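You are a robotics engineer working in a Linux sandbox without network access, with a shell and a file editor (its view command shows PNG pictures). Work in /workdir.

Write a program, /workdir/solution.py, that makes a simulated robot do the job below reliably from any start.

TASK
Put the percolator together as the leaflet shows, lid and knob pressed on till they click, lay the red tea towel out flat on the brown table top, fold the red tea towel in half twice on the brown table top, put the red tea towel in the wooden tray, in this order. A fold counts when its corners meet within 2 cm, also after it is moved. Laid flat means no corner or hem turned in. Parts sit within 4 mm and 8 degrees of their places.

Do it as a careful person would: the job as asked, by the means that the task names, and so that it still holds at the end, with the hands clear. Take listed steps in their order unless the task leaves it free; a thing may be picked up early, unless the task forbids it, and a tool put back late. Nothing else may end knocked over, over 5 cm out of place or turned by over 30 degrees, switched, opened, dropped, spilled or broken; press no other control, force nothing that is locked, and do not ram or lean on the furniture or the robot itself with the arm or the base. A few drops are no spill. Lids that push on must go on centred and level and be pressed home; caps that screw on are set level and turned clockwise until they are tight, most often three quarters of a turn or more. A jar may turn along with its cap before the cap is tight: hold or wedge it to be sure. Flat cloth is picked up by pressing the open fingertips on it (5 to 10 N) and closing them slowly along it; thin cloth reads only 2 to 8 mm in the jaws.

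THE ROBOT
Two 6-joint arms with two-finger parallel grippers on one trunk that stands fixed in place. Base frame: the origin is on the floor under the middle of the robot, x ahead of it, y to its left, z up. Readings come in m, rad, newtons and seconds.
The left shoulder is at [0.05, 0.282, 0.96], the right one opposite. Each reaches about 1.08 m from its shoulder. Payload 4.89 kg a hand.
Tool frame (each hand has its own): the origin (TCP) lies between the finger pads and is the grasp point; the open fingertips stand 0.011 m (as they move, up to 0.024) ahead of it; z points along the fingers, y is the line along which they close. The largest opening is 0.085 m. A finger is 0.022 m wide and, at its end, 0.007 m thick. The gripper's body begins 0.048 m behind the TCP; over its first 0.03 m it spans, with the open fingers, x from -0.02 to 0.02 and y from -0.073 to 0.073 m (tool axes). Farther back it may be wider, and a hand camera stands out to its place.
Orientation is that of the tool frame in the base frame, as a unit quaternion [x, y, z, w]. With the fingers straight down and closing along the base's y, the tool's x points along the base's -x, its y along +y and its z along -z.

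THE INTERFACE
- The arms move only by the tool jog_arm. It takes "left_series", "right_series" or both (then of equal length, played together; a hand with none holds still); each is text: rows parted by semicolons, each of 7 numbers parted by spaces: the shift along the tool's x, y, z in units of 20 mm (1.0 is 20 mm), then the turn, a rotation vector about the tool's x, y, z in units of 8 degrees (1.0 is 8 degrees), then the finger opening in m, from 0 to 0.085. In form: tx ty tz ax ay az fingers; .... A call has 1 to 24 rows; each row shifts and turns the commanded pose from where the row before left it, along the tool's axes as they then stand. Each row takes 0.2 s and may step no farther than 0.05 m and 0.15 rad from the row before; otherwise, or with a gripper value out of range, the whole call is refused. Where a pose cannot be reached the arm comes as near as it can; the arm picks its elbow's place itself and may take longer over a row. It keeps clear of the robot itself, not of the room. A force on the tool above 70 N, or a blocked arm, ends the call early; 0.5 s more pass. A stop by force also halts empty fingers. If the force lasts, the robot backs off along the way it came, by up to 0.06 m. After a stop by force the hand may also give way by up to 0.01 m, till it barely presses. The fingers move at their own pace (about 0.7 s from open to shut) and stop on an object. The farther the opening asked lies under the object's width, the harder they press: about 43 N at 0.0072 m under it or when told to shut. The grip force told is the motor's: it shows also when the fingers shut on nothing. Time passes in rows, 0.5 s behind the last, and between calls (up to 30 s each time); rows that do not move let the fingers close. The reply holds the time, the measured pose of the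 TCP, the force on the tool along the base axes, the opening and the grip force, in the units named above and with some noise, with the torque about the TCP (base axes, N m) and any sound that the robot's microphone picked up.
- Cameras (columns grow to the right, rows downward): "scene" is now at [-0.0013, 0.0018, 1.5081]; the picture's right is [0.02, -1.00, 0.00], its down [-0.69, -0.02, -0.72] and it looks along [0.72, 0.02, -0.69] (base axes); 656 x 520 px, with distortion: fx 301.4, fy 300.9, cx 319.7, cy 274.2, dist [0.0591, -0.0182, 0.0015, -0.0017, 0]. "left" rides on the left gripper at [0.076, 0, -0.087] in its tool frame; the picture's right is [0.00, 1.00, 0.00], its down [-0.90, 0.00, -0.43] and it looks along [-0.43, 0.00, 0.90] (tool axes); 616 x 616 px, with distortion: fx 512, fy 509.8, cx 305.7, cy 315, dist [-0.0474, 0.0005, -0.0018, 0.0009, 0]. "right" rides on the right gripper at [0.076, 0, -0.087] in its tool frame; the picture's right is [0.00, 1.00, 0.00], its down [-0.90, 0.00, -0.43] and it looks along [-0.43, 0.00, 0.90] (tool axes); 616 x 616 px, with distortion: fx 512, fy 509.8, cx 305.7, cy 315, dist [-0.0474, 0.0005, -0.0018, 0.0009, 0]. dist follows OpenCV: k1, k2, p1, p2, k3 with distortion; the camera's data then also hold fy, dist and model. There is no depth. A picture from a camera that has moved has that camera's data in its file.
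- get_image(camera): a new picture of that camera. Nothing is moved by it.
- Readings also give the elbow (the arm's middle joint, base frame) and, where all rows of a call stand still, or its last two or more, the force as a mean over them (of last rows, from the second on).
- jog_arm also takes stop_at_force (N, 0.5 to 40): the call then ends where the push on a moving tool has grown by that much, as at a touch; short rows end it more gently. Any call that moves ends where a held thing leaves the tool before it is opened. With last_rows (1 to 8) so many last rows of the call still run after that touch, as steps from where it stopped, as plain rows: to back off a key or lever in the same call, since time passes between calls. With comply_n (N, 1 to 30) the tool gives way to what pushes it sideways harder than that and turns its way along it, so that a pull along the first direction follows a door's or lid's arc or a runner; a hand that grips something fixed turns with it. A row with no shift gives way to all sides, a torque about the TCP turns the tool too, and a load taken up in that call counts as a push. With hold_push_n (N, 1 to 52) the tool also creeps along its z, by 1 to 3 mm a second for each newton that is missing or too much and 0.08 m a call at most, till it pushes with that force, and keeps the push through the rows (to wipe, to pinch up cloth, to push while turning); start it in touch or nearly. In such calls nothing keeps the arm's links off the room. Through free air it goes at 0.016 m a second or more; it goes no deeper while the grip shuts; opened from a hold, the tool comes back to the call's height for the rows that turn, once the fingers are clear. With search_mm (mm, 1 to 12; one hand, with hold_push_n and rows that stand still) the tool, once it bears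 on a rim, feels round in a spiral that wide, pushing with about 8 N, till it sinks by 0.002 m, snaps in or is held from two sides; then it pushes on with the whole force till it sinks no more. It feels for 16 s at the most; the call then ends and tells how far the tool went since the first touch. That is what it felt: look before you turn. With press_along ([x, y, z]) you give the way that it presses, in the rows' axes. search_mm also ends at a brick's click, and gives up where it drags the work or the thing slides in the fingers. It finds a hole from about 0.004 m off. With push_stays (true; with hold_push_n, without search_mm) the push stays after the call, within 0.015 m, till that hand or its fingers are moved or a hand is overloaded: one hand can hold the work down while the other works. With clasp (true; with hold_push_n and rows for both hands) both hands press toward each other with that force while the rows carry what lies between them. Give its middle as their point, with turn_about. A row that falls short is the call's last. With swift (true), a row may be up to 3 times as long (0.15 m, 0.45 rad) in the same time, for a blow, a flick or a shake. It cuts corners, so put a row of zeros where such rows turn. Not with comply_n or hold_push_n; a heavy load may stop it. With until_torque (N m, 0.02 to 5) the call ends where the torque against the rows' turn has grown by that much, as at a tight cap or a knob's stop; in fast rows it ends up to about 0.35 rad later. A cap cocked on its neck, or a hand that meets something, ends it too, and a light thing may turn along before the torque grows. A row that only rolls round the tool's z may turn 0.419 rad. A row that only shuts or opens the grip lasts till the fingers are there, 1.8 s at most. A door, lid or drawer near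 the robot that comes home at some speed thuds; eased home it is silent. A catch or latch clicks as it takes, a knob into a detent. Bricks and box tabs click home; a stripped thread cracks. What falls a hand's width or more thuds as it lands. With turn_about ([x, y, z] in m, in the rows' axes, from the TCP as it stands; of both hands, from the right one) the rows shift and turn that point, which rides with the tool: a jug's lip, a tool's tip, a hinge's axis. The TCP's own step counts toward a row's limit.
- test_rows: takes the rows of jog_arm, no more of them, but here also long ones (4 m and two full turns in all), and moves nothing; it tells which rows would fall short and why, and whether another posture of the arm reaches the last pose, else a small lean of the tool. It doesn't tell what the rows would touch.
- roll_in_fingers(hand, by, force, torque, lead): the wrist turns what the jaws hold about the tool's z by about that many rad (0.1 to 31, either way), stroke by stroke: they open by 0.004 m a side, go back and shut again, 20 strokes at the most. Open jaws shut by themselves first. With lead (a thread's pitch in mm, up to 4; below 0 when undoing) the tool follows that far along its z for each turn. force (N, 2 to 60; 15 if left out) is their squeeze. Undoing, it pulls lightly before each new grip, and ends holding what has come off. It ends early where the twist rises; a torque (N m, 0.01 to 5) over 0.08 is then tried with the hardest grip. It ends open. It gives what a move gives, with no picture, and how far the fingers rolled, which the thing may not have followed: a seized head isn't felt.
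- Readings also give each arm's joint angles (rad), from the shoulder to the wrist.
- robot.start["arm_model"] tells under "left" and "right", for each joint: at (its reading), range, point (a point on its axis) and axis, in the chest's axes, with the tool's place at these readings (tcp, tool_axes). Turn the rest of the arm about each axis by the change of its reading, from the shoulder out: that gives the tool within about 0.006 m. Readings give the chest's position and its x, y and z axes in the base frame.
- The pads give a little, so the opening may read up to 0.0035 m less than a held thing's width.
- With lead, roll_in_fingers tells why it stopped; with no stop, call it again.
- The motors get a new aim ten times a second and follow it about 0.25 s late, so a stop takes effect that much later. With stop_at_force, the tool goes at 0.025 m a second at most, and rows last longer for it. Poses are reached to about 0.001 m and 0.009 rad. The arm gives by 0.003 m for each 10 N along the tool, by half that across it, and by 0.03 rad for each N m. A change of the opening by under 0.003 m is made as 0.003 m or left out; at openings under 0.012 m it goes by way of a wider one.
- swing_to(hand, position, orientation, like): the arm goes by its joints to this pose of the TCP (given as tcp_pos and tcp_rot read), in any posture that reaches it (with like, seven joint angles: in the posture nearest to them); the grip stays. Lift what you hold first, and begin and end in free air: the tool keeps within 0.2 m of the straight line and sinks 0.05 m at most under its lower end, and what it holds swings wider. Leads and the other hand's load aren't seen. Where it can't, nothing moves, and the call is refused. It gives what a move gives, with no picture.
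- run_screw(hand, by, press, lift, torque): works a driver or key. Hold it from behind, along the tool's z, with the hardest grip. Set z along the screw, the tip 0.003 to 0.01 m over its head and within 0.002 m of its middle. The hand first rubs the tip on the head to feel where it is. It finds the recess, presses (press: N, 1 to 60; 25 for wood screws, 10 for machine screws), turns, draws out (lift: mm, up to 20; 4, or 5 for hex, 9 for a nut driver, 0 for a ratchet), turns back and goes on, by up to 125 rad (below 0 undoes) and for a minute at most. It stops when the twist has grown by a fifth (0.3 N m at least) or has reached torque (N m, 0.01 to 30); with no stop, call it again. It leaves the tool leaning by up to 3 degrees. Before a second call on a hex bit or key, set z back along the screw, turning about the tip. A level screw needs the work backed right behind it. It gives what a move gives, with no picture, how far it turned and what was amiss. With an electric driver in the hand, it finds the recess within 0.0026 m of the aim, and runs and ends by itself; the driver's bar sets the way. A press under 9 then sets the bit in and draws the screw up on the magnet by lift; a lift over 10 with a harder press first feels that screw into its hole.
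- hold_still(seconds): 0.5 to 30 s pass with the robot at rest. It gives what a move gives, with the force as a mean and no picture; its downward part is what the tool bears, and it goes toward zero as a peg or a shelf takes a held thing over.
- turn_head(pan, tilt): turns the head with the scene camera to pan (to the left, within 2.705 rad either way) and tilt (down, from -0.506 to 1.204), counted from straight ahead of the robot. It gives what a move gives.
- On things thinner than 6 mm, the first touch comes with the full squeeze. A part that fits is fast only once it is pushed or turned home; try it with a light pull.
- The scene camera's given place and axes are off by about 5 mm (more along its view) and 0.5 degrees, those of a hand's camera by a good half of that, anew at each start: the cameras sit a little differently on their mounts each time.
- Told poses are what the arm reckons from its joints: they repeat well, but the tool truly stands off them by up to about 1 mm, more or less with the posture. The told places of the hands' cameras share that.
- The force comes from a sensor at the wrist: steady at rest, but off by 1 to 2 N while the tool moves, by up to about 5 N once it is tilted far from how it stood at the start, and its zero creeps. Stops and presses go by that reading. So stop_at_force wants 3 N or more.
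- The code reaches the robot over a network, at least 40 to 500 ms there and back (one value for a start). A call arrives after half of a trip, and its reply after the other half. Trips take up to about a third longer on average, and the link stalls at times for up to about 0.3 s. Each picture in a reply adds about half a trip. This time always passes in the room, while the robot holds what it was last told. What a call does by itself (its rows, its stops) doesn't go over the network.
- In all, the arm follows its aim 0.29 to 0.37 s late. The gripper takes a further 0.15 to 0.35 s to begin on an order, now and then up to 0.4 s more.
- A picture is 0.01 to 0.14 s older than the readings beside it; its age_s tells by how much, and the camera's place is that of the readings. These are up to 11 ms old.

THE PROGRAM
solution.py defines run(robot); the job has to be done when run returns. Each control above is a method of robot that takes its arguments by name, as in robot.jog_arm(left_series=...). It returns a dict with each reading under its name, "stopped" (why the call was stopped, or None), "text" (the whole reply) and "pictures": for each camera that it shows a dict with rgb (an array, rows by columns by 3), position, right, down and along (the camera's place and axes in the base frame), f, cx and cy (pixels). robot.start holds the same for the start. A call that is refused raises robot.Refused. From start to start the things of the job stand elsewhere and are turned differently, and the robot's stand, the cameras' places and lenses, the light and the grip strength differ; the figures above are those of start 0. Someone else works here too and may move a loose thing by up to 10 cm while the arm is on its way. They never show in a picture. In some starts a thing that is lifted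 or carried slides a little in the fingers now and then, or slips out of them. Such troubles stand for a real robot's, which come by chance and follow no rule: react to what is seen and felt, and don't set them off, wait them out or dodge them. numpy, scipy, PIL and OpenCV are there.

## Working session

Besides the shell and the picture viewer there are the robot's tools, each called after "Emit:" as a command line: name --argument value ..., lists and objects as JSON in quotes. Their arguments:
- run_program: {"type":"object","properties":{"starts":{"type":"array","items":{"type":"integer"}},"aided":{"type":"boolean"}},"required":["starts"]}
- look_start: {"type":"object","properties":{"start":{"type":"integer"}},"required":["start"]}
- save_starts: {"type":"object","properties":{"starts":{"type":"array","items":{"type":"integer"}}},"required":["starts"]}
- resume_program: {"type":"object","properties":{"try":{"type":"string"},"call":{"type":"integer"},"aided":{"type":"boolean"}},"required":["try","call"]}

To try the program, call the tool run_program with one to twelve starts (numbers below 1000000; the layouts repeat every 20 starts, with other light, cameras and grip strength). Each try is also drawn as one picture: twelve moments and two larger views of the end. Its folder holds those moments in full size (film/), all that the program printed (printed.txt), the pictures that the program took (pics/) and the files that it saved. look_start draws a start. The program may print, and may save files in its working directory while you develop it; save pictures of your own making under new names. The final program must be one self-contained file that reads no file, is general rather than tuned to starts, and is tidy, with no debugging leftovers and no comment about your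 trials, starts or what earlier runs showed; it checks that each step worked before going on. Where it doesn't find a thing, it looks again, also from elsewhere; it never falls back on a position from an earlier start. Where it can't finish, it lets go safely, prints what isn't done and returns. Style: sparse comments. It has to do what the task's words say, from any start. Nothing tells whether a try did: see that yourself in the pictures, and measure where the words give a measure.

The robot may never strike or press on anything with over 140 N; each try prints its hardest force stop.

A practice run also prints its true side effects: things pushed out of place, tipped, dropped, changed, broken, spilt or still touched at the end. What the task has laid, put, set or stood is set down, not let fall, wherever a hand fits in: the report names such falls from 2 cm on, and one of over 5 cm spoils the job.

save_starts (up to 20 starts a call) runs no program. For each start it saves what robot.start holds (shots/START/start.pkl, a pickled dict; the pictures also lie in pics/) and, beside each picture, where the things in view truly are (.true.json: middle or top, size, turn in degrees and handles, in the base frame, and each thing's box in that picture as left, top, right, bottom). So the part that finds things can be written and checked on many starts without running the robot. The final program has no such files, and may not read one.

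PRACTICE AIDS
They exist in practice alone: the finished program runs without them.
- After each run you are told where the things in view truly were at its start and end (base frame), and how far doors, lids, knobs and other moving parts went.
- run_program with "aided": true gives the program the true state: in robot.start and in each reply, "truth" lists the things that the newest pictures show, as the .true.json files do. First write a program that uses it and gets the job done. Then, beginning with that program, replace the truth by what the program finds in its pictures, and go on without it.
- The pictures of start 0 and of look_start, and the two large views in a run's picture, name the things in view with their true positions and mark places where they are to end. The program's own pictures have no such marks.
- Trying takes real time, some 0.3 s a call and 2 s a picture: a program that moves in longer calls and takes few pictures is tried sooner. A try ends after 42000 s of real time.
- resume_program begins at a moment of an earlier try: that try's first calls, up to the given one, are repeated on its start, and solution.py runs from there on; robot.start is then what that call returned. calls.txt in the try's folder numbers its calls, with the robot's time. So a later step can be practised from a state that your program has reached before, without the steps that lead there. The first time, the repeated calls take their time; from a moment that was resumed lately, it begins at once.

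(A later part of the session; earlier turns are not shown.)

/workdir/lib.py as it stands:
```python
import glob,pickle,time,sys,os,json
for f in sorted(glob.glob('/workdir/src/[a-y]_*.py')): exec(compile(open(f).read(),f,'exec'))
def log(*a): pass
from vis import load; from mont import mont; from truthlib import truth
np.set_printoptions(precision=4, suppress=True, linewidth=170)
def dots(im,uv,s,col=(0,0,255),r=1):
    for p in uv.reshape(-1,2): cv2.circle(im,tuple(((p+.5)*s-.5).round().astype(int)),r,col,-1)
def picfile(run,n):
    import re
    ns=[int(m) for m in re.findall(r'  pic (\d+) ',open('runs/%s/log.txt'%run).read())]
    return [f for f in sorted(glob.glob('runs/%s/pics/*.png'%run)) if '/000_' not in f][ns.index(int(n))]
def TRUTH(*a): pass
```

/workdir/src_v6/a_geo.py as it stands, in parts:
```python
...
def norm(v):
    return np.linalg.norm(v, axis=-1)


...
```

```bash
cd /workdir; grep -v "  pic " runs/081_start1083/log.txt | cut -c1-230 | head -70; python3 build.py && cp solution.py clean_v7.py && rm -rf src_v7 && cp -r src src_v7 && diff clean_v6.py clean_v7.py
```

```text
439.3 sight True [ 0.7313 -0.0187] [([0.857, -0.119], 90, np.float64(0.66)), ([0.851, 0.089], 82, np.float64(0.47))] {'own_corners': [[0.579, 0.082, 0.731], [0.85, 0.084, 0.741], [0.849, 0.089, 0.741], [0.586, 0.047, 0.741]], 'lie
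439.3 RUCKED True {'own_corners': [[0.579, 0.082, 0.731], [0.85, 0.084, 0.741], [0.849, 0.089, 0.741], [0.586, 0.047, 0.741]], 'lies_open': 0.5, 'top_z': 0.772} MEET [  5  37 266 267 270 271]
439.3 tray [0.918 0.363] 0.6190263032913208 Oblong(centre=array([0.8663, 0.3616]), along=array([ 0.9991, -0.0435]), length=0.286, width=0.216) 0.6375
443.4 tray [0.9   0.348] 0.7401884198188782 Oblong(centre=array([0.8934, 0.3556]), along=array([ 0.9994, -0.0345]), length=0.286, width=0.216) 0.4
446.9 sight True [ 0.7314 -0.0189] [([0.857, -0.119], 90, np.float64(0.68)), ([0.85, 0.089], 86, np.float64(0.57))] {'own_corners': [[0.579, 0.082, 0.731], [0.85, 0.084, 0.741], [0.849, 0.089, 0.741], [0.586, 0.047, 0.741]], 'lies
446.9 == first [ 0.857 -0.119]
451.3 moved? 0.01 -0.01 0.16 7862 5421
453.9 over [(array([ 0.8217, -0.0986,  0.769 ]), 44.7, array([ 0.,  0., -0.]))] {'own_corners': [[0.579, 0.082, 0.732], [0.85, 0.084, 0.741], [0.849, 0.089, 0.741], [0.586, 0.047, 0.741]], 'lies_open': 0.5, 'top_z': 0.772} MEET [ 
459.5 level [np.float64(-0.3)] [np.float64(1.8)]
467.0 shut [(array([ 0.8009, -0.0991,  0.7662]), 4.5, array([3., 0., 9.]))] {'own_corners': [[0.585, 0.078, 0.732], [0.857, 0.057, 0.741], [0.857, 0.067, 0.741], [0.592, 0.043, 0.742]], 'lies_open': 0.47, 'top_z': 0.771} MEET [ 10
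469.6 lifted [(array([ 0.7987, -0.0991,  0.7706]), 3.3, array([ 1.,  1., -1.]))] {'own_corners': [[0.585, 0.079, 0.731], [0.857, 0.056, 0.741], [0.857, 0.066, 0.741], [0.592, 0.044, 0.741]], 'lies_open': 0.46, 'top_z': 0.772} MEET
477.9 hung [(array([0.7606, 0.2016, 1.229 ]), 2.7)] {'own_corners': [[0.783, 0.249, 0.952], [0.829, 0.157, 1.106], [0.833, 0.138, 1.117], [0.776, 0.302, 0.965]], 'lies_open': 0.13, 'top_z': 1.232} MEET [ 22  55 185 205 209 231]
486.9 sight False [ 0.7703 -0.1024] [([0.766, 0.02], 101, np.float64(0.29)), ([0.7, -0.029], 119, np.float64(-1.24))] {'own_corners': [[0.781, 0.008, 0.741], [0.817, -0.155, 0.741], [0.822, -0.228, 0.741], [0.76, 0.022, 0.751]], '
486.9 == second [0.7655 0.0197] 0.29 0.268 0.268
492.4 moved? 0.07 0.04 0.2 8352 4772
495.1 over [(array([ 0.7707, -0.0205,  0.7695]), 44.4, array([1., 0., 1.]))] {'own_corners': [[0.781, 0.008, 0.741], [0.817, -0.155, 0.741], [0.822, -0.228, 0.741], [0.76, 0.021, 0.753]], 'lies_open': 0.28, 'top_z': 0.787} MEET [ 
500.6 level [np.float64(0.6)] [np.float64(2.1)]
508.6 shut [(array([ 0.7823, -0.036 ,  0.7667]), 2.4, array([-1.,  3., 11.]))] {'own_corners': [[0.8, -0.026, 0.742], [0.817, -0.155, 0.741], [0.824, -0.227, 0.741], [0.79, -0.01, 0.741]], 'lies_open': 0.25, 'top_z': 0.787} MEET [
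510.6 lifted [(array([ 0.782 , -0.0362,  0.7722]), 2.4, array([ 1., -0.,  1.]))] {'own_corners': [[0.794, -0.013, 0.741], [0.817, -0.156, 0.741], [0.824, -0.228, 0.741], [0.79, -0.012, 0.741]], 'lies_open': 0.25, 'top_z': 0.787} M
516.8 hung [(array([0.5595, 0.1022, 1.0536]), 2.4), (array([ 0.562 , -0.1006,  1.0541]), 2.7)] {'own_corners': [[0.562, 0.011, 0.773], [0.598, -0.111, 0.908], [0.597, -0.044, 0.904], [0.551, 0.121, 1.013]], 'lies_open': 0.17, 'top
522.0   STOPPED "stopped in row 21 (right hand): the force on the tool changed by as much as was asked; the commanded pose now lies on the row's line, as far along as the tool got"
522.0   !! 42 ["stopped in row 21 (right hand): the force on the tool changed by as much as was asked; the commanded pose now lies on the row's line, as far along as the tool g"]
522.0 taut 0.2735111515094037 [-0.3 -4.2 -0.1] [ 0.2  3.3 -0.7]
522.0 short 1 [2.4, 2.7]
529.0 covered 0.5 (-0.4+0.07j) {'own_corners': [[0.639, -0.125, 0.752], [0.806, -0.163, 0.741], [0.89, 0.014, 0.741], [0.887, 0.155, 0.744]], 'lies_open': 0.41, 'top_z': 0.794}
529.0 down [(array([ 0.8876, -0.1353,  0.7878]), 2.4, array([-0.,  3.,  0.]))] {'own_corners': [[0.639, -0.125, 0.752], [0.806, -0.163, 0.741], [0.89, 0.014, 0.741], [0.886, 0.155, 0.744]], 'lies_open': 0.41, 'top_z': 0.794} 
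531.7 opened [(array([ 0.9049, -0.136 ,  0.7937]), 35.1, array([ 0.,  0., -0.]))] {'own_corners': [[0.65, -0.132, 0.752], [0.815, -0.158, 0.741], [0.892, 0.026, 0.741], [0.885, 0.156, 0.745]], 'lies_open': 0.52, 'top_z': 0.779} 
538.4 sight False [ 0.8548 -0.0169] [([0.815, -0.159], 94, np.float64(0.43)), ([0.65, -0.137], 46, np.float64(-1.56)), ([0.896, 0.156], 41, np.float64(-3.8)), ([0.881, 0.16], 22, np.float64(-4.23))] {'own_corners': [[0.65, -0.132,
538.4 == second [ 0.8151 -0.159 ] 0.43 0.305 0.358
543.5 moved? 0.13 0.0 0.23 9619 4906
546.2 over [(array([ 0.8331, -0.123 ,  0.7685]), 44.4, array([0., 0., 0.]))] {'own_corners': [[0.65, -0.132, 0.752], [0.815, -0.158, 0.741], [0.892, 0.026, 0.741], [0.885, 0.156, 0.745]], 'lies_open': 0.52, 'top_z': 0.779} 
551.8 level [np.float64(0.3)] [np.float64(1.7)]
559.6 shut [(array([ 0.8502, -0.1121,  0.7658]), 2.4, array([-2., -2.,  9.]))] {'own_corners': [[0.698, -0.167, 0.746], [0.847, -0.138, 0.741], [0.892, 0.024, 0.741], [0.884, 0.156, 0.746]], 'lies_open': 0.49, 'top_z': 0.779} 
561.6 lifted [(array([ 0.8503, -0.1112,  0.7713]), 2.4, array([ 0.,  0., -1.]))] {'own_corners': [[0.696, -0.167, 0.746], [0.848, -0.137, 0.741], [0.892, 0.024, 0.741], [0.884, 0.156, 0.745]], 'lies_open': 0.49, 'top_z': 0.779} 
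567.7 hung [(array([0.5605, 0.1222, 1.0546]), 2.4), (array([ 0.56  , -0.1218,  1.0548]), 2.4)] {'own_corners': [[0.532, -0.102, 0.814], [0.548, -0.141, 1.017], [0.565, 0.101, 0.808], [0.548, 0.141, 1.017]], 'lies_open': 0.2, 'top_
580.9   STOPPED "stopped in row 16 (left hand): the force on the tool changed by as much as was asked; the commanded pose now lies on the row's line, as far along as the tool got"
580.9   !! 68 ["stopped in row 16 (left hand): the force on the tool changed by as much as was asked; the commanded pose now lies on the row's line, as far along as the tool go"]
580.9 taut 0.43990060240922607 [ 1.  -3.9 -0.1] [ 0.3  3.7 -1. ]
580.9 short 0 [2.4, 2.4]
587.8 covered 0.5 (-0.26+0.21j) {'own_corners': [[0.681, -0.109, 0.741], [0.887, -0.22, 0.747], [0.735, 0.085, 0.741], [0.888, 0.22, 0.745]], 'lies_open': 0.54, 'top_z': 0.781}
587.8 down [(array([ 0.8874, -0.2018,  0.7853]), 2.4, array([0., 0., 0.]))] {'own_corners': [[0.681, -0.109, 0.741], [0.887, -0.22, 0.747], [0.735, 0.085, 0.741], [0.888, 0.22, 0.745]], 'lies_open': 0.54, 'top_z': 0.781} 
590.5 opened [(array([ 0.9039, -0.2019,  0.7918]), 34.8, array([ 0.,  0., -0.]))] {'own_corners': [[0.683, -0.106, 0.741], [0.89, -0.215, 0.741], [0.736, 0.088, 0.741], [0.888, 0.22, 0.745]], 'lies_open': 0.56, 'top_z': 0.781} 
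597.2 sight False [ 0.8388 -0.021 ] [([0.684, -0.107], 90, np.float64(0.69)), ([0.736, 0.087], 88, np.float64(0.69)), ([0.896, -0.226], 84, np.float64(-0.89))] {'own_corners': [[0.683, -0.106, 0.741], [0.899, -0.226, 0.741], [0.73
597.2 == second [ 0.6838 -0.1065] 0.69 0.369 0.426
600.5 moved? 0.0 -0.0 0.22 7353 5730
603.0 over [(array([ 0.7251, -0.1081,  0.7695]), 44.1, array([-0.,  1.,  0.]))] {'own_corners': [[0.683, -0.106, 0.741], [0.899, -0.226, 0.741], [0.736, 0.088, 0.741], [0.888, 0.22, 0.745]], 'lies_open': 0.57, 'top_z': 0.781} 
608.6 level [np.float64(-0.0)] [np.float64(1.2)]
616.2 shut [(array([ 0.7425, -0.1189,  0.7655]), 3.6, array([-3.,  2., 10.]))] {'own_corners': [[0.718, -0.126, 0.741], [0.914, -0.234, 0.741], [0.736, 0.088, 0.741], [0.887, 0.22, 0.746]], 'lies_open': 0.54, 'top_z': 0.781} 
618.2 lifted [(array([ 0.7421, -0.12  ,  0.7715]), 2.7, array([-0.,  0., -1.]))] {'own_corners': [[0.717, -0.127, 0.741], [0.917, -0.234, 0.741], [0.736, 0.088, 0.741], [0.887, 0.22, 0.746]], 'lies_open': 0.54, 'top_z': 0.78} 
624.4 hung [(array([0.5593, 0.1585, 1.0538]), 2.4), (array([ 0.5606, -0.1601,  1.0535]), 2.7)] {'own_corners': [[0.552, -0.18, 1.013], [0.569, -0.188, 0.813], [0.557, 0.2, 0.81], [0.549, 0.177, 1.015]], 'lies_open': 0.18, 'top_z':
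629.0   STOPPED "stopped in row 17 (left hand): the force on the tool changed by as much as was asked; the commanded pose now lies on the row's line, as far along as the tool got"
629.0   !! 92 ["stopped in row 17 (left hand): the force on the tool changed by as much as was asked; the commanded pose now lies on the row's line, as far along as the tool go"]
629.0 taut 0.3796011854565262 [ 0.1 -3.2  0.6] [-0.1  2.9 -1.1]
629.0 short 0 [2.4, 2.7]
635.7 covered 0.98 (0.43+0.06j) {'own_corners': [[0.885, -0.209, 0.749], [0.678, -0.196, 0.741], [0.697, 0.217, 0.741], [0.889, 0.21, 0.745]], 'lies_open': 0.77, 'top_z': 0.778}
635.7 down [(array([0.8866, 0.1909, 0.7855]), 2.4, array([ 0., -2.,  1.])), (array([ 0.8863, -0.1894,  0.7853]), 2.7, array([-0.,  3., -0.]))] {'own_corners': [[0.885, -0.209, 0.749], [0.678, -0.196, 0.741], [0.697, 0.217, 0.741],
638.8 opened [(array([0.903 , 0.1907, 0.7913]), 34.8, array([ 0., -1.,  0.])), (array([ 0.9032, -0.19  ,  0.7911]), 34.8, array([-0.,  0., -0.]))] {'own_corners': [[0.89, -0.201, 0.747], [0.681, -0.195, 0.741], [0.698, 0.219, 0.74
645.7 sight True [0.8091 0.0064] [([0.7, 0.217], 89, np.float64(0.74)), ([0.924, -0.204], 90, np.float64(0.68)), ([0.682, -0.195], 93, np.float64(0.53)), ([0.941, 0.21], 84, np.float64(0.15))] {'own_corners': [[0.89, -0.201, 0.747
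645.7 flat? 0.863 [0.4128 0.4147 0.242  0.2422 0.4774 0.4813] [(89, np.float64(0.74)), (93, np.float64(0.53)), (84, np.float64(0.15)), (90, np.float64(0.68))] {'own_corners': [[0.89, -0.201, 0.747], [0.681, -0.195, 0.741], [0.698,
645.7 == hem True True [(array([0.6995, 0.2175]), np.float64(0.74)), (array([ 0.682 , -0.1949]), np.float64(0.53)), (array([0.9414, 0.2105]), np.float64(0.15)), (array([ 0.924 , -0.2039]), np.float64(0.68))]
650.4 moved? 0.2 0.01 0.27 8269 5131
650.4 moved? 0.02 -0.0 0.24 8000 5073
653.3 over [(array([0.7334, 0.1952, 0.7697]), 44.4, array([ 1., -0.,  2.])), (array([ 0.7172, -0.1752,  0.769 ]), 44.1, array([ 0.,  1., -0.]))] {'own_corners': [[0.89, -0.201, 0.746], [0.681, -0.195, 0.741], [0.698, 0.219, 0.741]
659.3 level [np.float64(0.0), np.float64(-0.2)] [np.float64(2.1), np.float64(1.5)]
667.1 shut [(array([0.7542, 0.194 , 0.7657]), 2.7, array([-2., -0., 10.])), (array([ 0.7381, -0.1744,  0.7653]), 5.1, array([-4.,  0., 12.]))] {'own_corners': [[0.881, -0.202, 0.747], [0.719, -0.194, 0.741], [0.739, 0.218, 0.741],
670.1 lifted [(array([0.7551, 0.1947, 0.7719]), 2.7, array([-0., -0.,  0.])), (array([ 0.7385, -0.1755,  0.7712]), 2.4, array([ 0.,  0., -1.]))] {'own_corners': [[0.881, -0.202, 0.747], [0.722, -0.196, 0.741], [0.74, 0.218, 0.741]
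675.9 hung [(array([0.9285, 0.1601, 1.0245]), 2.7), (array([ 0.9295, -0.1591,  1.0234]), 2.4)] {'own_corners': [[0.977, -0.203, 0.787], [0.943, -0.18, 0.985], [0.946, 0.183, 0.986], [0.973, 0.191, 0.785]], 'lies_open': 0.22, 'top_
680.7   STOPPED "stopped in row 17 (left hand): the force on the tool changed by as much as was asked; the commanded pose now lies on the row's line, as far along as the tool got"
680.7   !! 123 ["stopped in row 17 (left hand): the force on the tool changed by as much as was asked; the commanded pose now lies on the row's line, as far along as the tool go"]
680.7 taut 0.380606121863535 [ 1.2 -2.3  1.5] [ 0.3  2.7 -0.2]
undefined set()
unused set()
attrs never read set()
2025 lines; longest 147
1009c1009
< Sight = namedtuple("Sight", "mask seen whole centre tips")
---
> Sight = namedtuple("Sight", "mask seen whole centre tips redness")
1144c1144
<     return Sight(mask, seen, whole, on_plan(np.argwhere(mask).mean(0)[::-1]), find_tips(mask, seen, redness))
---
>     return Sight(mask, seen, whole, on_plan(np.argwhere(mask).mean(0)[::-1]), find_tips(mask, seen, redness), redness)
1271a1272,1281
> def is_rucked(sight):
>     """Whether the checks run crooked somewhere, as they do where the top layer is pushed up or a corner is curled."""
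>     inner, core = (cv2.erode(sight.mask.astype(np.uint8), disk(radius)) > 0 for radius in (5, 15))
>     slope = slope_of(sight.redness)
>     weave, power = weave_of(slope[inner]), np.abs(slope) ** 2 * inner
>     square = power * np.cos(4 * np.angle(slope) - np.angle(weave))
>     straight, total = (cv2.GaussianBlur(image.astype(np.float32), (0, 0), 18)[core] for image in (square, power))
>     return (straight < 0.5 * abs(weave) * total).any()
> 
> 
1896a1907,1908
>                 if is_rucked(sight):
>                     raise Again("the towel is rucked up")
```

View /workdir/runs/081_start1083/film.png

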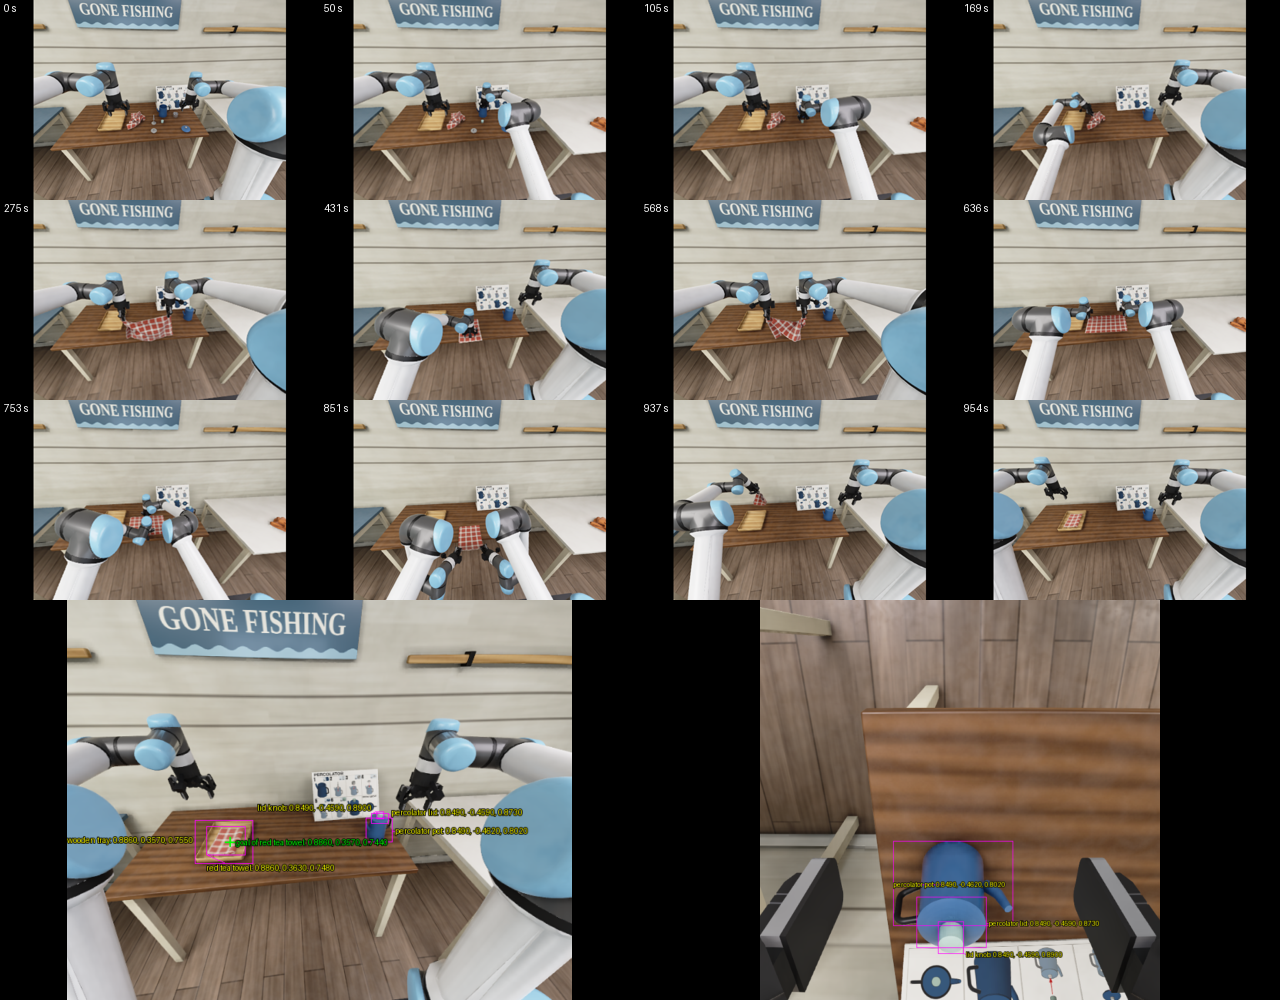

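```bash
cd /workdir && cmp solution.py clean_v7.py
```

```text
(no output)
```

Emit:
run_program --starts '[1084,1085,1086,1087,1088,1089,1090,1091,1092,1093,1094,1095]'

```text
start 1084: the program ran to its end; ended at 652 s after 279 calls; force stops 0; side effects: none; picture: runs/082_start1084/film.png
truly, at the start (base frame, m): percolator pot middle [0.918, -0.2, 0.802], turned 0.0 degrees; pump stem middle [0.782, -0.187, 0.798], turned 70.0 degrees; grounds basket middle [0.681, -0.153, 0.759], turned -124.0 degrees; spreader disc middle [0.783, -0.071, 0.747], turned 100.0 degrees; percolator lid middle [0.924, -0.329, 0.754], turned -103.0 degrees; lid knob middle [0.689, -0.059, 0.753], turned 56.0 degrees; red tea towel middle [0.903, 0.127, 0.761], its own corners [[0.816, 0.131, 0.741], [0.91, 0.17, 0.743], [1.046, 0.158, 0.741], [0.904, 0.023, 0.742]], 24% lying open; brown table top top [0.91, 0.1, 0.74], turned -90.0 degrees; wooden tray inside top [0.914, 0.404, 0.744], turned -111.0 degrees
truly, at the end (base frame, m): percolator pot middle [0.918, -0.201, 0.802], turned 1.0 degrees; percolator lid middle [0.915, -0.201, 0.873], turned -115.0 degrees; lid knob middle [0.915, -0.201, 0.89], turned 41.0 degrees; red tea towel middle [0.905, 0.412, 0.747], its own corners [[0.846, 0.515, 0.746], [0.846, 0.516, 0.749], [0.843, 0.511, 0.75], [0.844, 0.513, 0.745]], 27% lying open; brown table top top [0.91, 0.1, 0.74], turned -90.0 degrees; wooden tray inside top [0.914, 0.404, 0.744], turned -111.0 degrees; leaflet middle [1.117, -0.319, 0.873], turned -90.0 degrees
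Done.

start 1085: the program ran to its end; ended at 666 s after 320 calls; force stops 0; side effects: none; picture: runs/082_start1085/film.png
truly, at the start (base frame, m): percolator pot middle [0.889, -0.167, 0.802], turned 92.0 degrees; pump stem middle [0.784, -0.289, 0.798], turned 32.0 degrees; grounds basket middle [0.84, -0.382, 0.759], turned 159.0 degrees; spreader disc middle [0.778, -0.124, 0.747], turned -76.0 degrees; percolator lid middle [0.657, -0.331, 0.754], turned -34.0 degrees; lid knob middle [0.963, -0.406, 0.753], turned -41.0 degrees; red tea towel middle [0.813, 0.149, 0.758], its own corners [[0.742, 0.189, 0.741], [0.839, 0.172, 0.741], [0.982, 0.119, 0.741], [0.779, 0.081, 0.741]], 25% lying open; wooden tray inside top [0.859, 0.425, 0.744], turned -59.0 degrees
truly, at the end (base frame, m): percolator pot middle [0.888, -0.169, 0.802], turned 93.0 degrees; percolator lid middle [0.888, -0.171, 0.873], turned -25.0 degrees; lid knob middle [0.888, -0.171, 0.89], turned -28.0 degrees; red tea towel middle [0.842, 0.426, 0.748], its own corners [[0.727, 0.433, 0.751], [0.72, 0.439, 0.746], [0.723, 0.436, 0.748], [0.724, 0.438, 0.748]], 27% lying open; brown table top top [0.91, 0.1, 0.74], turned -90.0 degrees; wooden tray inside top [0.859, 0.425, 0.744], turned -59.0 degrees; leaflet middle [1.114, -0.34, 0.873], turned -90.0 degrees; wooden tray middle [0.859, 0.425, 0.755], turned -59.0 degrees
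Done.

start 1086: the program ran to its end; ended at 791 s after 380 calls; force stops 0; side effects: none; picture: runs/082_start1086/film.png
truly, at the start (base frame, m): percolator pot middle [0.79, -0.192, 0.802], turned 5.0 degrees; pump stem middle [0.778, -0.055, 0.798], turned -148.0 degrees; grounds basket middle [0.897, -0.382, 0.759], turned 63.0 degrees; spreader disc middle [0.669, -0.301, 0.747], turned -172.0 degrees; percolator lid middle [0.733, -0.409, 0.754], turned -102.0 degrees; lid knob middle [0.655, 0.018, 0.753], turned -44.0 degrees; red tea towel middle [0.869, 0.138, 0.758], its own corners [[0.775, 0.124, 0.745], [0.861, 0.192, 0.749], [1.008, 0.216, 0.741], [0.884, 0.088, 0.748]], 27% lying open; brown table top top [0.91, 0.1, 0.74], turned -90.0 degrees; wooden tray inside top [0.938, 0.494, 0.744], turned -115.0 degrees
truly, at the end (base frame, m): percolator pot middle [0.79, -0.192, 0.802], turned 6.0 degrees; percolator lid middle [0.787, -0.192, 0.873], turned -117.0 degrees; lid knob middle [0.787, -0.192, 0.89], turned -61.0 degrees; red tea towel middle [0.926, 0.504, 0.748], its own corners [[0.865, 0.601, 0.752], [0.869, 0.607, 0.745], [0.869, 0.609, 0.747], [0.866, 0.607, 0.749]], 27% lying open; brown table top top [0.91, 0.1, 0.74], turned -90.0 degrees; wooden tray inside top [0.938, 0.494, 0.744], turned -115.0 degrees; leaflet middle [1.09, -0.289, 0.873], turned -95.0 degrees
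Done.

start 1087: the program ran to its end; ended at 696 s after 327 calls; force stops 0; side effects: none; picture: runs/082_start1087/film.png
truly, at the start (base frame, m): percolator pot middle [0.893, -0.164, 0.802], turned 98.0 degrees; pump stem middle [0.794, -0.404, 0.798], turned -3.0 degrees; grounds basket middle [0.752, -0.066, 0.759], turned 169.0 degrees; spreader disc middle [0.877, -0.39, 0.747], turned 159.0 degrees; percolator lid middle [0.752, -0.27, 0.754], turned 13.0 degrees; lid knob middle [0.764, -0.153, 0.753], turned 72.0 degrees; red tea towel middle [0.856, 0.155, 0.757], its own corners [[0.768, 0.169, 0.741], [0.867, 0.187, 0.742], [1.019, 0.205, 0.741], [0.848, 0.041, 0.741]], 29% lying open; brown table top top [0.91, 0.1, 0.74], turned -90.0 degrees; wooden tray inside top [0.851, 0.428, 0.744], turned -120.0 degrees; wooden tray middle [0.851, 0.428, 0.755], turned -120.0 degrees
truly, at the end (base frame, m): percolator pot middle [0.894, -0.164, 0.802], turned 98.0 degrees; percolator lid middle [0.895, -0.166, 0.873], turned 18.0 degrees; lid knob middle [0.895, -0.166, 0.89], turned 68.0 degrees; red tea towel middle [0.845, 0.437, 0.748], its own corners [[0.8, 0.546, 0.748], [0.797, 0.547, 0.746], [0.8, 0.547, 0.745], [0.797, 0.541, 0.752]], 27% lying open; brown table top top [0.91, 0.1, 0.74], turned -90.0 degrees; wooden tray inside top [0.851, 0.428, 0.744], turned -120.0 degrees; leaflet middle [1.071, -0.324, 0.873], turned -90.0 degrees; wooden tray middle [0.851, 0.428, 0.755], turned -120.0 degrees
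Done.

start 1088: the program ran to its end; ended at 669 s after 292 calls; force stops 0; side effects: none; picture: runs/082_start1088/film.png
truly, at the start (base frame, m): percolator pot middle [0.866, -0.246, 0.802], turned -1.0 degrees; pump stem middle [0.714, -0.256, 0.798], turned -77.0 degrees; grounds basket middle [0.877, -0.37, 0.759], turned -123.0 degrees; spreader disc middle [0.79, -0.059, 0.747], turned 1.0 degrees; percolator lid middle [0.699, -0.406, 0.754], turned 78.0 degrees; lid knob middle [0.887, -0.125, 0.753], turned -153.0 degrees; red tea towel middle [0.833, 0.127, 0.758], its own corners [[0.733, 0.104, 0.741], [0.827, 0.166, 0.742], [0.99, 0.211, 0.741], [0.86, 0.016, 0.741]], 31% lying open; wooden tray inside top [0.937, 0.469, 0.744], turned -72.0 degrees
truly, at the end (base frame, m): percolator pot middle [0.868, -0.248, 0.802], turned 0.0 degrees; percolator lid middle [0.865, -0.248, 0.873], turned 85.0 degrees; lid knob middle [0.865, -0.248, 0.89], turned -99.0 degrees; red tea towel middle [0.921, 0.473, 0.748], its own corners [[0.811, 0.508, 0.752], [0.808, 0.512, 0.747], [0.809, 0.51, 0.749], [0.809, 0.513, 0.75]], 27% lying open; brown table top top [0.91, 0.1, 0.74], turned -90.0 degrees; wooden tray inside top [0.937, 0.469, 0.744], turned -72.0 degrees; leaflet middle [1.096, -0.299, 0.873], turned -83.0 degrees
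Done.

start 1089: the program ran to its end; ended at 890 s after 383 calls; force stops 0; side effects: none; picture: runs/082_start1089/film.png
truly, at the start (base frame, m): percolator pot middle [0.875, -0.143, 0.802], turned 93.0 degrees; pump stem middle [0.672, -0.382, 0.798], turned 155.0 degrees; grounds basket middle [0.832, -0.284, 0.759], turned -178.0 degrees; spreader disc middle [0.722, -0.273, 0.747], turned -79.0 degrees; percolator lid middle [0.872, -0.426, 0.754], turned -130.0 degrees; lid knob middle [0.746, -0.072, 0.753], turned 176.0 degrees; red tea towel middle [0.894, 0.124, 0.76], its own corners [[0.819, 0.128, 0.741], [0.908, 0.166, 0.742], [1.039, 0.19, 0.741], [0.897, 0.03, 0.741]], 25% lying open; brown table top top [0.91, 0.1, 0.74], turned -90.0 degrees; wooden tray inside top [0.867, 0.333, 0.744], turned -89.0 degrees; wooden tray middle [0.867, 0.333, 0.755], turned -89.0 degrees
truly, at the end (base frame, m): percolator pot middle [0.873, -0.143, 0.802], turned 92.0 degrees; percolator lid middle [0.874, -0.146, 0.873], turned -112.0 degrees; lid knob middle [0.874, -0.146, 0.89], turned 167.0 degrees; red tea towel middle [0.863, 0.338, 0.749], its own corners [[0.767, 0.404, 0.746], [0.765, 0.408, 0.755], [0.774, 0.409, 0.754], [0.765, 0.399, 0.745]], 25% lying open; brown table top top [0.91, 0.1, 0.74], turned -90.0 degrees; wooden tray inside top [0.867, 0.333, 0.744], turned -89.0 degrees; leaflet middle [1.119, -0.299, 0.873], turned -88.0 degrees
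Done.

start 1090: the program ran to its end; ended at 652 s after 319 calls; force stops 0; side effects: none; picture: runs/082_start1090/film.png
truly, at the start (base frame, m): percolator pot middle [0.887, -0.207, 0.802], turned -3.0 degrees; pump stem middle [0.816, -0.076, 0.798], turned 41.0 degrees; grounds basket middle [0.921, -0.438, 0.759], turned 163.0 degrees; spreader disc middle [0.681, -0.078, 0.747], turned -161.0 degrees; percolator lid middle [0.679, -0.288, 0.754], turned -84.0 degrees; lid knob middle [0.66, -0.195, 0.753], turned -176.0 degrees; red tea towel middle [0.923, 0.129, 0.759], its own corners [[0.844, 0.139, 0.741], [0.94, 0.171, 0.741], [1.074, 0.174, 0.741], [0.934, -0.001, 0.741]], 27% lying open; brown table top top [0.91, 0.1, 0.74], turned -90.0 degrees; wooden tray inside top [0.936, 0.412, 0.744], turned -119.0 degrees
truly, at the end (base frame, m): percolator pot middle [0.887, -0.207, 0.802], turned -3.0 degrees; percolator lid middle [0.885, -0.207, 0.873], turned -81.0 degrees; lid knob middle [0.885, -0.207, 0.89], turned 178.0 degrees; red tea towel middle [0.925, 0.421, 0.748], its own corners [[0.877, 0.53, 0.745], [0.874, 0.524, 0.753], [0.877, 0.528, 0.749], [0.878, 0.531, 0.747]], 27% lying open; brown table top top [0.91, 0.1, 0.74], turned -90.0 degrees; wooden tray inside top [0.936, 0.412, 0.744], turned -119.0 degrees; leaflet middle [1.109, -0.309, 0.873], turned -90.0 degrees
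Done.

start 1091: the program ran to its end; ended at 982 s after 448 calls; force stops 0; side effects: none; picture: runs/082_start1091/film.png
truly, at the start (base frame, m): percolator pot middle [0.921, -0.179, 0.802], turned -97.0 degrees; pump stem middle [0.909, -0.452, 0.798], turned 116.0 degrees; grounds basket middle [0.693, -0.081, 0.759], turned 110.0 degrees; spreader disc middle [0.773, -0.213, 0.747], turned 10.0 degrees; percolator lid middle [0.697, -0.339, 0.754], turned 51.0 degrees; lid knob middle [0.869, -0.349, 0.753], turned -65.0 degrees; red tea towel middle [0.848, 0.126, 0.759], its own corners [[0.757, 0.124, 0.742], [0.832, 0.183, 0.741], [0.994, 0.192, 0.741], [0.831, 0.051, 0.742]], 27% lying open; brown table top top [0.91, 0.1, 0.74], turned -90.0 degrees; wooden tray inside top [0.825, 0.487, 0.744], turned -70.0 degrees
truly, at the end (base frame, m): percolator pot middle [0.922, -0.18, 0.802], turned -98.0 degrees; percolator lid middle [0.923, -0.177, 0.873], turned 58.0 degrees; lid knob middle [0.923, -0.177, 0.89], turned -57.0 degrees; red tea towel middle [0.811, 0.491, 0.748], its own corners [[0.697, 0.524, 0.745], [0.703, 0.523, 0.756], [0.698, 0.527, 0.748], [0.697, 0.526, 0.747]], 27% lying open; brown table top top [0.91, 0.1, 0.74], turned -90.0 degrees; wooden tray inside top [0.825, 0.487, 0.744], turned -70.0 degrees; leaflet middle [1.112, -0.335, 0.873], turned -88.0 degrees; wooden tray middle [0.825, 0.487, 0.755], turned -70.0 degrees
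Done.

start 1092: the program ran to its end; ended at 1085 s after 490 calls; force stops 0; side effects: none; picture: runs/082_start1092/film.png
truly, at the start (base frame, m): percolator pot middle [0.906, -0.162, 0.802], turned -8.0 degrees; pump stem middle [0.942, -0.294, 0.798], turned 150.0 degrees; grounds basket middle [0.794, -0.286, 0.759], turned 161.0 degrees; spreader disc middle [0.751, -0.18, 0.747], turned -73.0 degrees; percolator lid middle [0.683, -0.287, 0.754], turned -166.0 degrees; lid knob middle [0.848, -0.389, 0.753], turned 48.0 degrees; red tea towel middle [0.842, 0.127, 0.758], its own corners [[0.746, 0.125, 0.744], [0.837, 0.179, 0.747], [0.995, 0.202, 0.741], [0.849, 0.03, 0.742]], 30% lying open; brown table top top [0.91, 0.1, 0.74], turned -90.0 degrees; wooden tray inside top [0.938, 0.429, 0.744], turned -63.0 degrees; wooden tray middle [0.938, 0.429, 0.755], turned -63.0 degrees
truly, at the end (base frame, m): percolator pot middle [0.904, -0.162, 0.802], turned -8.0 degrees; percolator lid middle [0.901, -0.162, 0.873], turned -161.0 degrees; lid knob middle [0.901, -0.162, 0.89], turned 63.0 degrees; red tea towel middle [0.919, 0.429, 0.748], its own corners [[0.805, 0.443, 0.752], [0.802, 0.452, 0.745], [0.805, 0.449, 0.747], [0.802, 0.449, 0.748]], 27% lying open; brown table top top [0.91, 0.1, 0.74], turned -90.0 degrees; wooden tray inside top [0.938, 0.429, 0.744], turned -63.0 degrees; leaflet middle [1.111, -0.32, 0.873], turned -89.0 degrees
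Done.

start 1093: the program ran to its end; ended at 951 s after 395 calls; force stops 0; side effects: none; picture: runs/082_start1093/film.png
truly, at the start (base frame, m): percolator pot middle [0.844, -0.103, 0.802], turned -6.0 degrees; pump stem middle [0.876, 0.006, 0.798], turned 115.0 degrees; grounds basket middle [0.672, -0.21, 0.759], turned -80.0 degrees; spreader disc middle [0.84, -0.289, 0.747], turned -16.0 degrees; percolator lid middle [0.677, -0.072, 0.754], turned 78.0 degrees; lid knob middle [0.695, -0.29, 0.753], turned -128.0 degrees; red tea towel middle [0.938, 0.18, 0.758], its own corners [[0.842, 0.189, 0.741], [0.946, 0.221, 0.741], [1.087, 0.255, 0.741], [0.928, 0.081, 0.741]], 31% lying open; brown table top top [0.91, 0.2, 0.74], turned -90.0 degrees; wooden tray inside top [0.823, 0.461, 0.744], turned -115.0 degrees; wooden tray middle [0.823, 0.461, 0.755], turned -115.0 degrees
truly, at the end (base frame, m): percolator pot middle [0.845, -0.103, 0.802], turned -6.0 degrees; percolator lid middle [0.842, -0.103, 0.873], turned 71.0 degrees; lid knob middle [0.842, -0.103, 0.89], turned -115.0 degrees; red tea towel middle [0.817, 0.475, 0.748], its own corners [[0.756, 0.574, 0.753], [0.762, 0.58, 0.746], [0.761, 0.579, 0.748], [0.757, 0.577, 0.752]], 27% lying open; brown table top top [0.91, 0.2, 0.74], turned -90.0 degrees; wooden tray inside top [0.823, 0.461, 0.744], turned -115.0 degrees; leaflet middle [1.112, -0.25, 0.873], turned -90.0 degrees; wooden tray middle [0.823, 0.461, 0.755], turned -115.0 degrees
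Done.

start 1094: the program ran to its end; ended at 670 s after 301 calls; force stops 0; side effects: none; picture: runs/082_start1094/film.png
truly, at the start (base frame, m): percolator pot middle [0.901, -0.19, 0.802], turned -12.0 degrees; pump stem middle [0.8, -0.059, 0.798], turned 68.0 degrees; grounds basket middle [0.863, -0.368, 0.759], turned 123.0 degrees; spreader disc middle [0.701, -0.041, 0.747], turned -87.0 degrees; percolator lid middle [0.709, -0.294, 0.754], turned -127.0 degrees; lid knob middle [0.875, -0.08, 0.753], turned -176.0 degrees; red tea towel middle [0.877, 0.115, 0.761], its own corners [[0.785, 0.114, 0.741], [0.883, 0.157, 0.745], [1.016, 0.194, 0.741], [0.861, 0.042, 0.741]], 25% lying open; brown table top top [0.91, 0.15, 0.74], turned -90.0 degrees; wooden tray inside top [0.841, 0.376, 0.744], turned -98.0 degrees
truly, at the end (base frame, m): percolator pot middle [0.902, -0.19, 0.802], turned -11.0 degrees; percolator lid middle [0.899, -0.19, 0.873], turned -122.0 degrees; lid knob middle [0.899, -0.19, 0.89], turned -122.0 degrees; red tea towel middle [0.837, 0.381, 0.749], its own corners [[0.751, 0.464, 0.749], [0.749, 0.458, 0.747], [0.749, 0.463, 0.745], [0.753, 0.46, 0.751]], 26% lying open; brown table top top [0.91, 0.15, 0.74], turned -90.0 degrees; wooden tray inside top [0.841, 0.376, 0.744], turned -98.0 degrees; leaflet middle [1.117, -0.298, 0.873], turned -91.0 degrees; wooden tray middle [0.841, 0.376, 0.755], turned -98.0 degrees
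Done.

start 1095: the program ran to its end; ended at 764 s after 365 calls; force stops 0; side effects: none; picture: runs/082_start1095/film.png
truly, at the start (base frame, m): percolator pot middle [0.802, -0.204, 0.802], turned 174.0 degrees; pump stem middle [0.657, 0.053, 0.798], turned -151.0 degrees; grounds basket middle [0.888, -0.45, 0.759], turned -70.0 degrees; spreader disc middle [0.685, -0.053, 0.747], turned 28.0 degrees; percolator lid middle [0.725, -0.394, 0.754], turned 33.0 degrees; lid knob middle [0.671, -0.207, 0.753], turned -172.0 degrees; red tea towel middle [0.901, 0.158, 0.759], its own corners [[0.801, 0.152, 0.741], [0.894, 0.202, 0.741], [1.053, 0.233, 0.741], [0.909, 0.085, 0.741]], 28% lying open; brown table top top [0.91, 0.1, 0.74], turned -90.0 degrees; wooden tray inside top [0.802, 0.432, 0.744], turned -86.0 degrees
truly, at the end (base frame, m): percolator pot middle [0.802, -0.204, 0.802], turned 174.0 degrees; percolator lid middle [0.805, -0.204, 0.873], turned 46.0 degrees; lid knob middle [0.805, -0.204, 0.89], turned -176.0 degrees; red tea towel middle [0.797, 0.44, 0.748], its own corners [[0.699, 0.499, 0.752], [0.694, 0.499, 0.745], [0.696, 0.498, 0.747], [0.696, 0.504, 0.747]], 27% lying open; brown table top top [0.91, 0.1, 0.74], turned -90.0 degrees; wooden tray inside top [0.802, 0.432, 0.744], turned -86.0 degrees; leaflet middle [1.071, -0.315, 0.873], turned -91.0 degrees; wooden tray middle [0.802, 0.432, 0.755], turned -86.0 degrees
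Done.
```

```bash
cd /workdir; python3 - <<'E'
import numpy as np
C={1084:[[0.846, 0.515, 0.746], [0.846, 0.516, 0.749], [0.843, 0.511, 0.75], [0.844, 0.513, 0.745]],
1085:[[0.727, 0.433, 0.751], [0.72, 0.439, 0.746], [0.723, 0.436, 0.748], [0.724, 0.438, 0.748]],
1086:[[0.865, 0.601, 0.752], [0.869, 0.607, 0.745], [0.869, 0.609, 0.747], [0.866, 0.607, 0.749]],
1087:[[0.8, 0.546, 0.748], [0.797, 0.547, 0.746], [0.8, 0.547, 0.745], [0.797, 0.541, 0.752]],
1088:[[0.811, 0.508, 0.752], [0.808, 0.512, 0.747], [0.809, 0.51, 0.749], [0.809, 0.513, 0.75]],
1089:[[0.767, 0.404, 0.746], [0.765, 0.408, 0.755], [0.774, 0.409, 0.754], [0.765, 0.399, 0.745]],
1090:[[0.877, 0.53, 0.745], [0.874, 0.524, 0.753], [0.877, 0.528, 0.749], [0.878, 0.531, 0.747]],
1091:[[0.697, 0.524, 0.745], [0.703, 0.523, 0.756], [0.698, 0.527, 0.748], [0.697, 0.526, 0.747]],
1092:[[0.805, 0.443, 0.752], [0.802, 0.452, 0.745], [0.805, 0.449, 0.747], [0.802, 0.449, 0.748]],
1093:[[0.756, 0.574, 0.753], [0.762, 0.58, 0.746], [0.761, 0.579, 0.748], [0.757, 0.577, 0.752]],
1094:[[0.751, 0.464, 0.749], [0.749, 0.458, 0.747], [0.749, 0.463, 0.745], [0.753, 0.46, 0.751]],
1095:[[0.699, 0.499, 0.752], [0.694, 0.499, 0.745], [0.696, 0.498, 0.747], [0.696, 0.504, 0.747]]}
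for k,c in C.items():
    c=np.array(c); print(k, round(np.linalg.norm(c[:,None]-c,axis=2).max()*1000,1))
E
for t in t52 t62 t63 t71; do echo "== $t"; cat $t.py; done
```

```text
1084 6.4
1085 10.5
1086 10.2
1087 9.7
1088 7.1
1089 16.2
1090 10.4
1091 12.6
1092 11.8
1093 11.0
1094 7.8
1095 8.6
== t52
# last left-hand picture of each run, as a plan round the tray
from lib import *
ims=[]
for d in sorted(glob.glob('runs/%s_start*'%sys.argv[1])):
    fs=[f for f in sorted(glob.glob(d+'/pics/*_left.png')) if '/000_' not in f]
    if not fs: continue
    v=hand_view(load(fs[-1]),camera_seat(load(d+'/pics/000_left.png')),OPEN)
    s=see_towel([v],0.012)
    if s is None: continue
    c=s.centre
    xs,ys=np.meshgrid(np.linspace(0.14,-0.14,400),np.linspace(0.14,-0.14,400),indexing='ij')
    uv=v.project(np.dstack([c[0]+xs,c[1]+ys,np.full(xs.shape,TABLE+0.01)])).astype(np.float32)
    im=cv2.remap(v.rgb,uv,None,cv2.INTER_CUBIC)[:,:,::-1].copy(); cv2.putText(im,d[-4:],(5,20),0,0.7,(255,255,255),2); ims.append(im)
while len(ims)%4: ims.append(ims[0]*0)
cv2.imwrite('v/a.png',np.vstack([np.hstack(ims[i:i+4]) for i in range(0,len(ims),4)]))
== t62
# last flat state of each clean run
from lib import *
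def V(f,run): c=f.split('_')[-1][:-4]; return hand_view(load(f),camera_seat(load('runs/%s/pics/000_%s.png'%(run,c))),OPEN)
ims=[]
for d in sorted(glob.glob('runs/%s_start*'%sys.argv[1])):
    fs=[f for f in sorted(glob.glob(d+'/pics/*.png')) if '/000_' not in f]; run=d[5:]
    for a,b in list(zip(fs,fs[1:]))[::-1]:
        if a.endswith('left.png') and b.endswith('right.png'):
            vs=[V(a,run),V(b,run)]
            if vs[0].tool_pos[2]<1.1: continue
            s=see_towel(vs)
            if s and share_shown(s)>0.94:
                (p,m),(q,n)=[plan_of(v) for v in vs]; cy=int((s.centre[1]-PLAN_AT[1])*1000)
                im=q.copy(); use=m&((np.arange(1350)>cy)|~n); im[use]=p[use]
                im=im[:370,cy-245:cy+245][::-1,::-1,::-1].copy(); cv2.putText(im,'%s %s %.2f'%(d[-4:],a[-12:-9],share_shown(s)),(5,20),0,0.6,(255,255,255),2); ims.append(im); break
while len(ims)%4: ims.append(ims[0]*0)
cv2.imwrite('v/a.png',np.vstack([np.hstack(ims[i:i+4]) for i in range(0,len(ims),4)]))
== t63
# right-hand pictures of the assembly phase of clean runs, one row a run
from lib import *
rows=[]
ds=sorted(glob.glob('runs/%s_start*'%sys.argv[1]))[int(sys.argv[2]):int(sys.argv[3])]
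for d in ds:
    fs=[f for f in sorted(glob.glob(d+'/pics/*.png')) if '/000_' not in f]
    n=next((i for i,f in enumerate(fs) if 'right' not in f),len(fs)); fs=fs[:n]; print(d,n)
    ims=[]
    for f in fs:
        im=cv2.resize(cv2.imread(f)[100:560,78:538],(98,98),interpolation=cv2.INTER_AREA); ims.append(im)
    cv2.putText(ims[0],d[-4:],(3,14),0,0.5,(0,255,255),1)
    while len(ims)%20: ims.append(ims[0]*0)
    rows+=[np.hstack(ims[i:i+20]) for i in range(0,len(ims),20)]
cv2.imwrite('v/a.png',np.vstack(rows))
== t71
# share shown at each two-hand survey, for clean runs
from lib import *
from multiprocessing import Pool
def one(d):
    seat={c:camera_seat(load(d+'/pics/000_%s.png'%c)) for c in('left','right')}
    def V(f): return hand_view(load(f),seat[f.split('_')[-1][:-4]],OPEN)
    fs=[f for f in sorted(glob.glob(d+'/pics/*.png')) if '/000_' not in f]; i=0; out=[]
    while i<len(fs)-1:
        a,b=fs[i:i+2]; i+=1
        if not(a.endswith('left.png') and b.endswith('right.png')): continue
        vs=[V(a),V(b)]
        if vs[0].tool_pos[2]<1.1 or vs[1].tool_pos[2]<1.1: continue
        s=see_towel(vs); i+=1
        if s: out.append('%s:%d%s'%(a[-12:-9],round(100*share_shown(s)),'F'*bool(lies_flat(s))))
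    return d[5:]+' '+' '.join(out[:-6])
with Pool(4) as p:
    for l in p.imap(one,[d for r in sys.argv[1:] for d in sorted(glob.glob('runs/%s_start*'%r))]): print(l)
```

```bash
cd /workdir; python3 t52.py 082 && cp v/a.png v/tray82.png && python3 t62.py 082 && cp v/a.png v/flat82.png && python3 t63.py 082 0 12 && cp v/a.png v/asm82.png && python3 t71.py 082; python3 t79.py 082 | head -8; for d in runs/082_*; do echo "$d: $(cat $d/printed.txt | tr '\n' '|' | cut -c1-200)"; done
```

```text
runs/082_start1084 23
runs/082_start1085 20
runs/082_start1086 33
runs/082_start1087 20
runs/082_start1088 24
runs/082_start1089 21
runs/082_start1090 20
runs/082_start1091 32
runs/082_start1092 21
runs/082_start1093 26
runs/082_start1094 23
runs/082_start1095 23
082_start1084 128:21 189:86 211:100F 213:100F
082_start1085 115:23 160:32 174:31 233:80 254:98F 256:98F
082_start1086 179:25 193:30 298:87 318:99F 320:99F
082_start1087 116:27 239:88 260:101F 262:101F
082_start1088 128:28 167:53 206:87 227:100F 229:100F
082_start1089 122:23 313:99 320:99F 322:99F
082_start1090 115:24 177:74 192:74 214:81 235:100F 237:100F 257:51 267:49
082_start1091 171:26 185:28 367:88 388:101F 390:101F
082_start1092 136:28 197:76 210:76 231:60 267:70 275:70 296:80 308:83 320:84 340:91 353:91 414:87 434:100F 436:100F
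082_start1093 134:27 173:64 196:58 233:74 245:75 266:94 283:93 305:79 325:99F 327:99F 339:99F 341:99F
082_start1094 125:22 140:24 200:85 221:99F 223:99F 236:99F 238:99F
082_start1095 117:25 132:27 194:84 202:85 215:85 237:92 244:93 266:87 274:88 294:99F 296:99F 316:50
75
(0.18, '1089', '379', 'Q', 0.63, True)
(0.61, '1089', '351', 'H', 0.67, False)
(0.65, '1089', '342', 'H', 0.69, False)
(0.65, '1089', '388', 'Q', 0.65, False)
(0.7, '1087', '301', 'H', 0.7, False)
(0.73, '1094', '277', 'H', 0.69, False)
(0.74, '1090', '267', 'H', 0.67, False)
runs/082_start1084: Done.|
runs/082_start1085: Done.|
runs/082_start1086: Done.|
runs/082_start1087: Done.|
runs/082_start1088: Done.|
runs/082_start1089: Done.|
runs/082_start1090: Done.|
runs/082_start1091: Done.|
runs/082_start1092: Done.|
runs/082_start1093: Done.|
runs/082_start1094: Done.|
runs/082_start1095: Done.|
```

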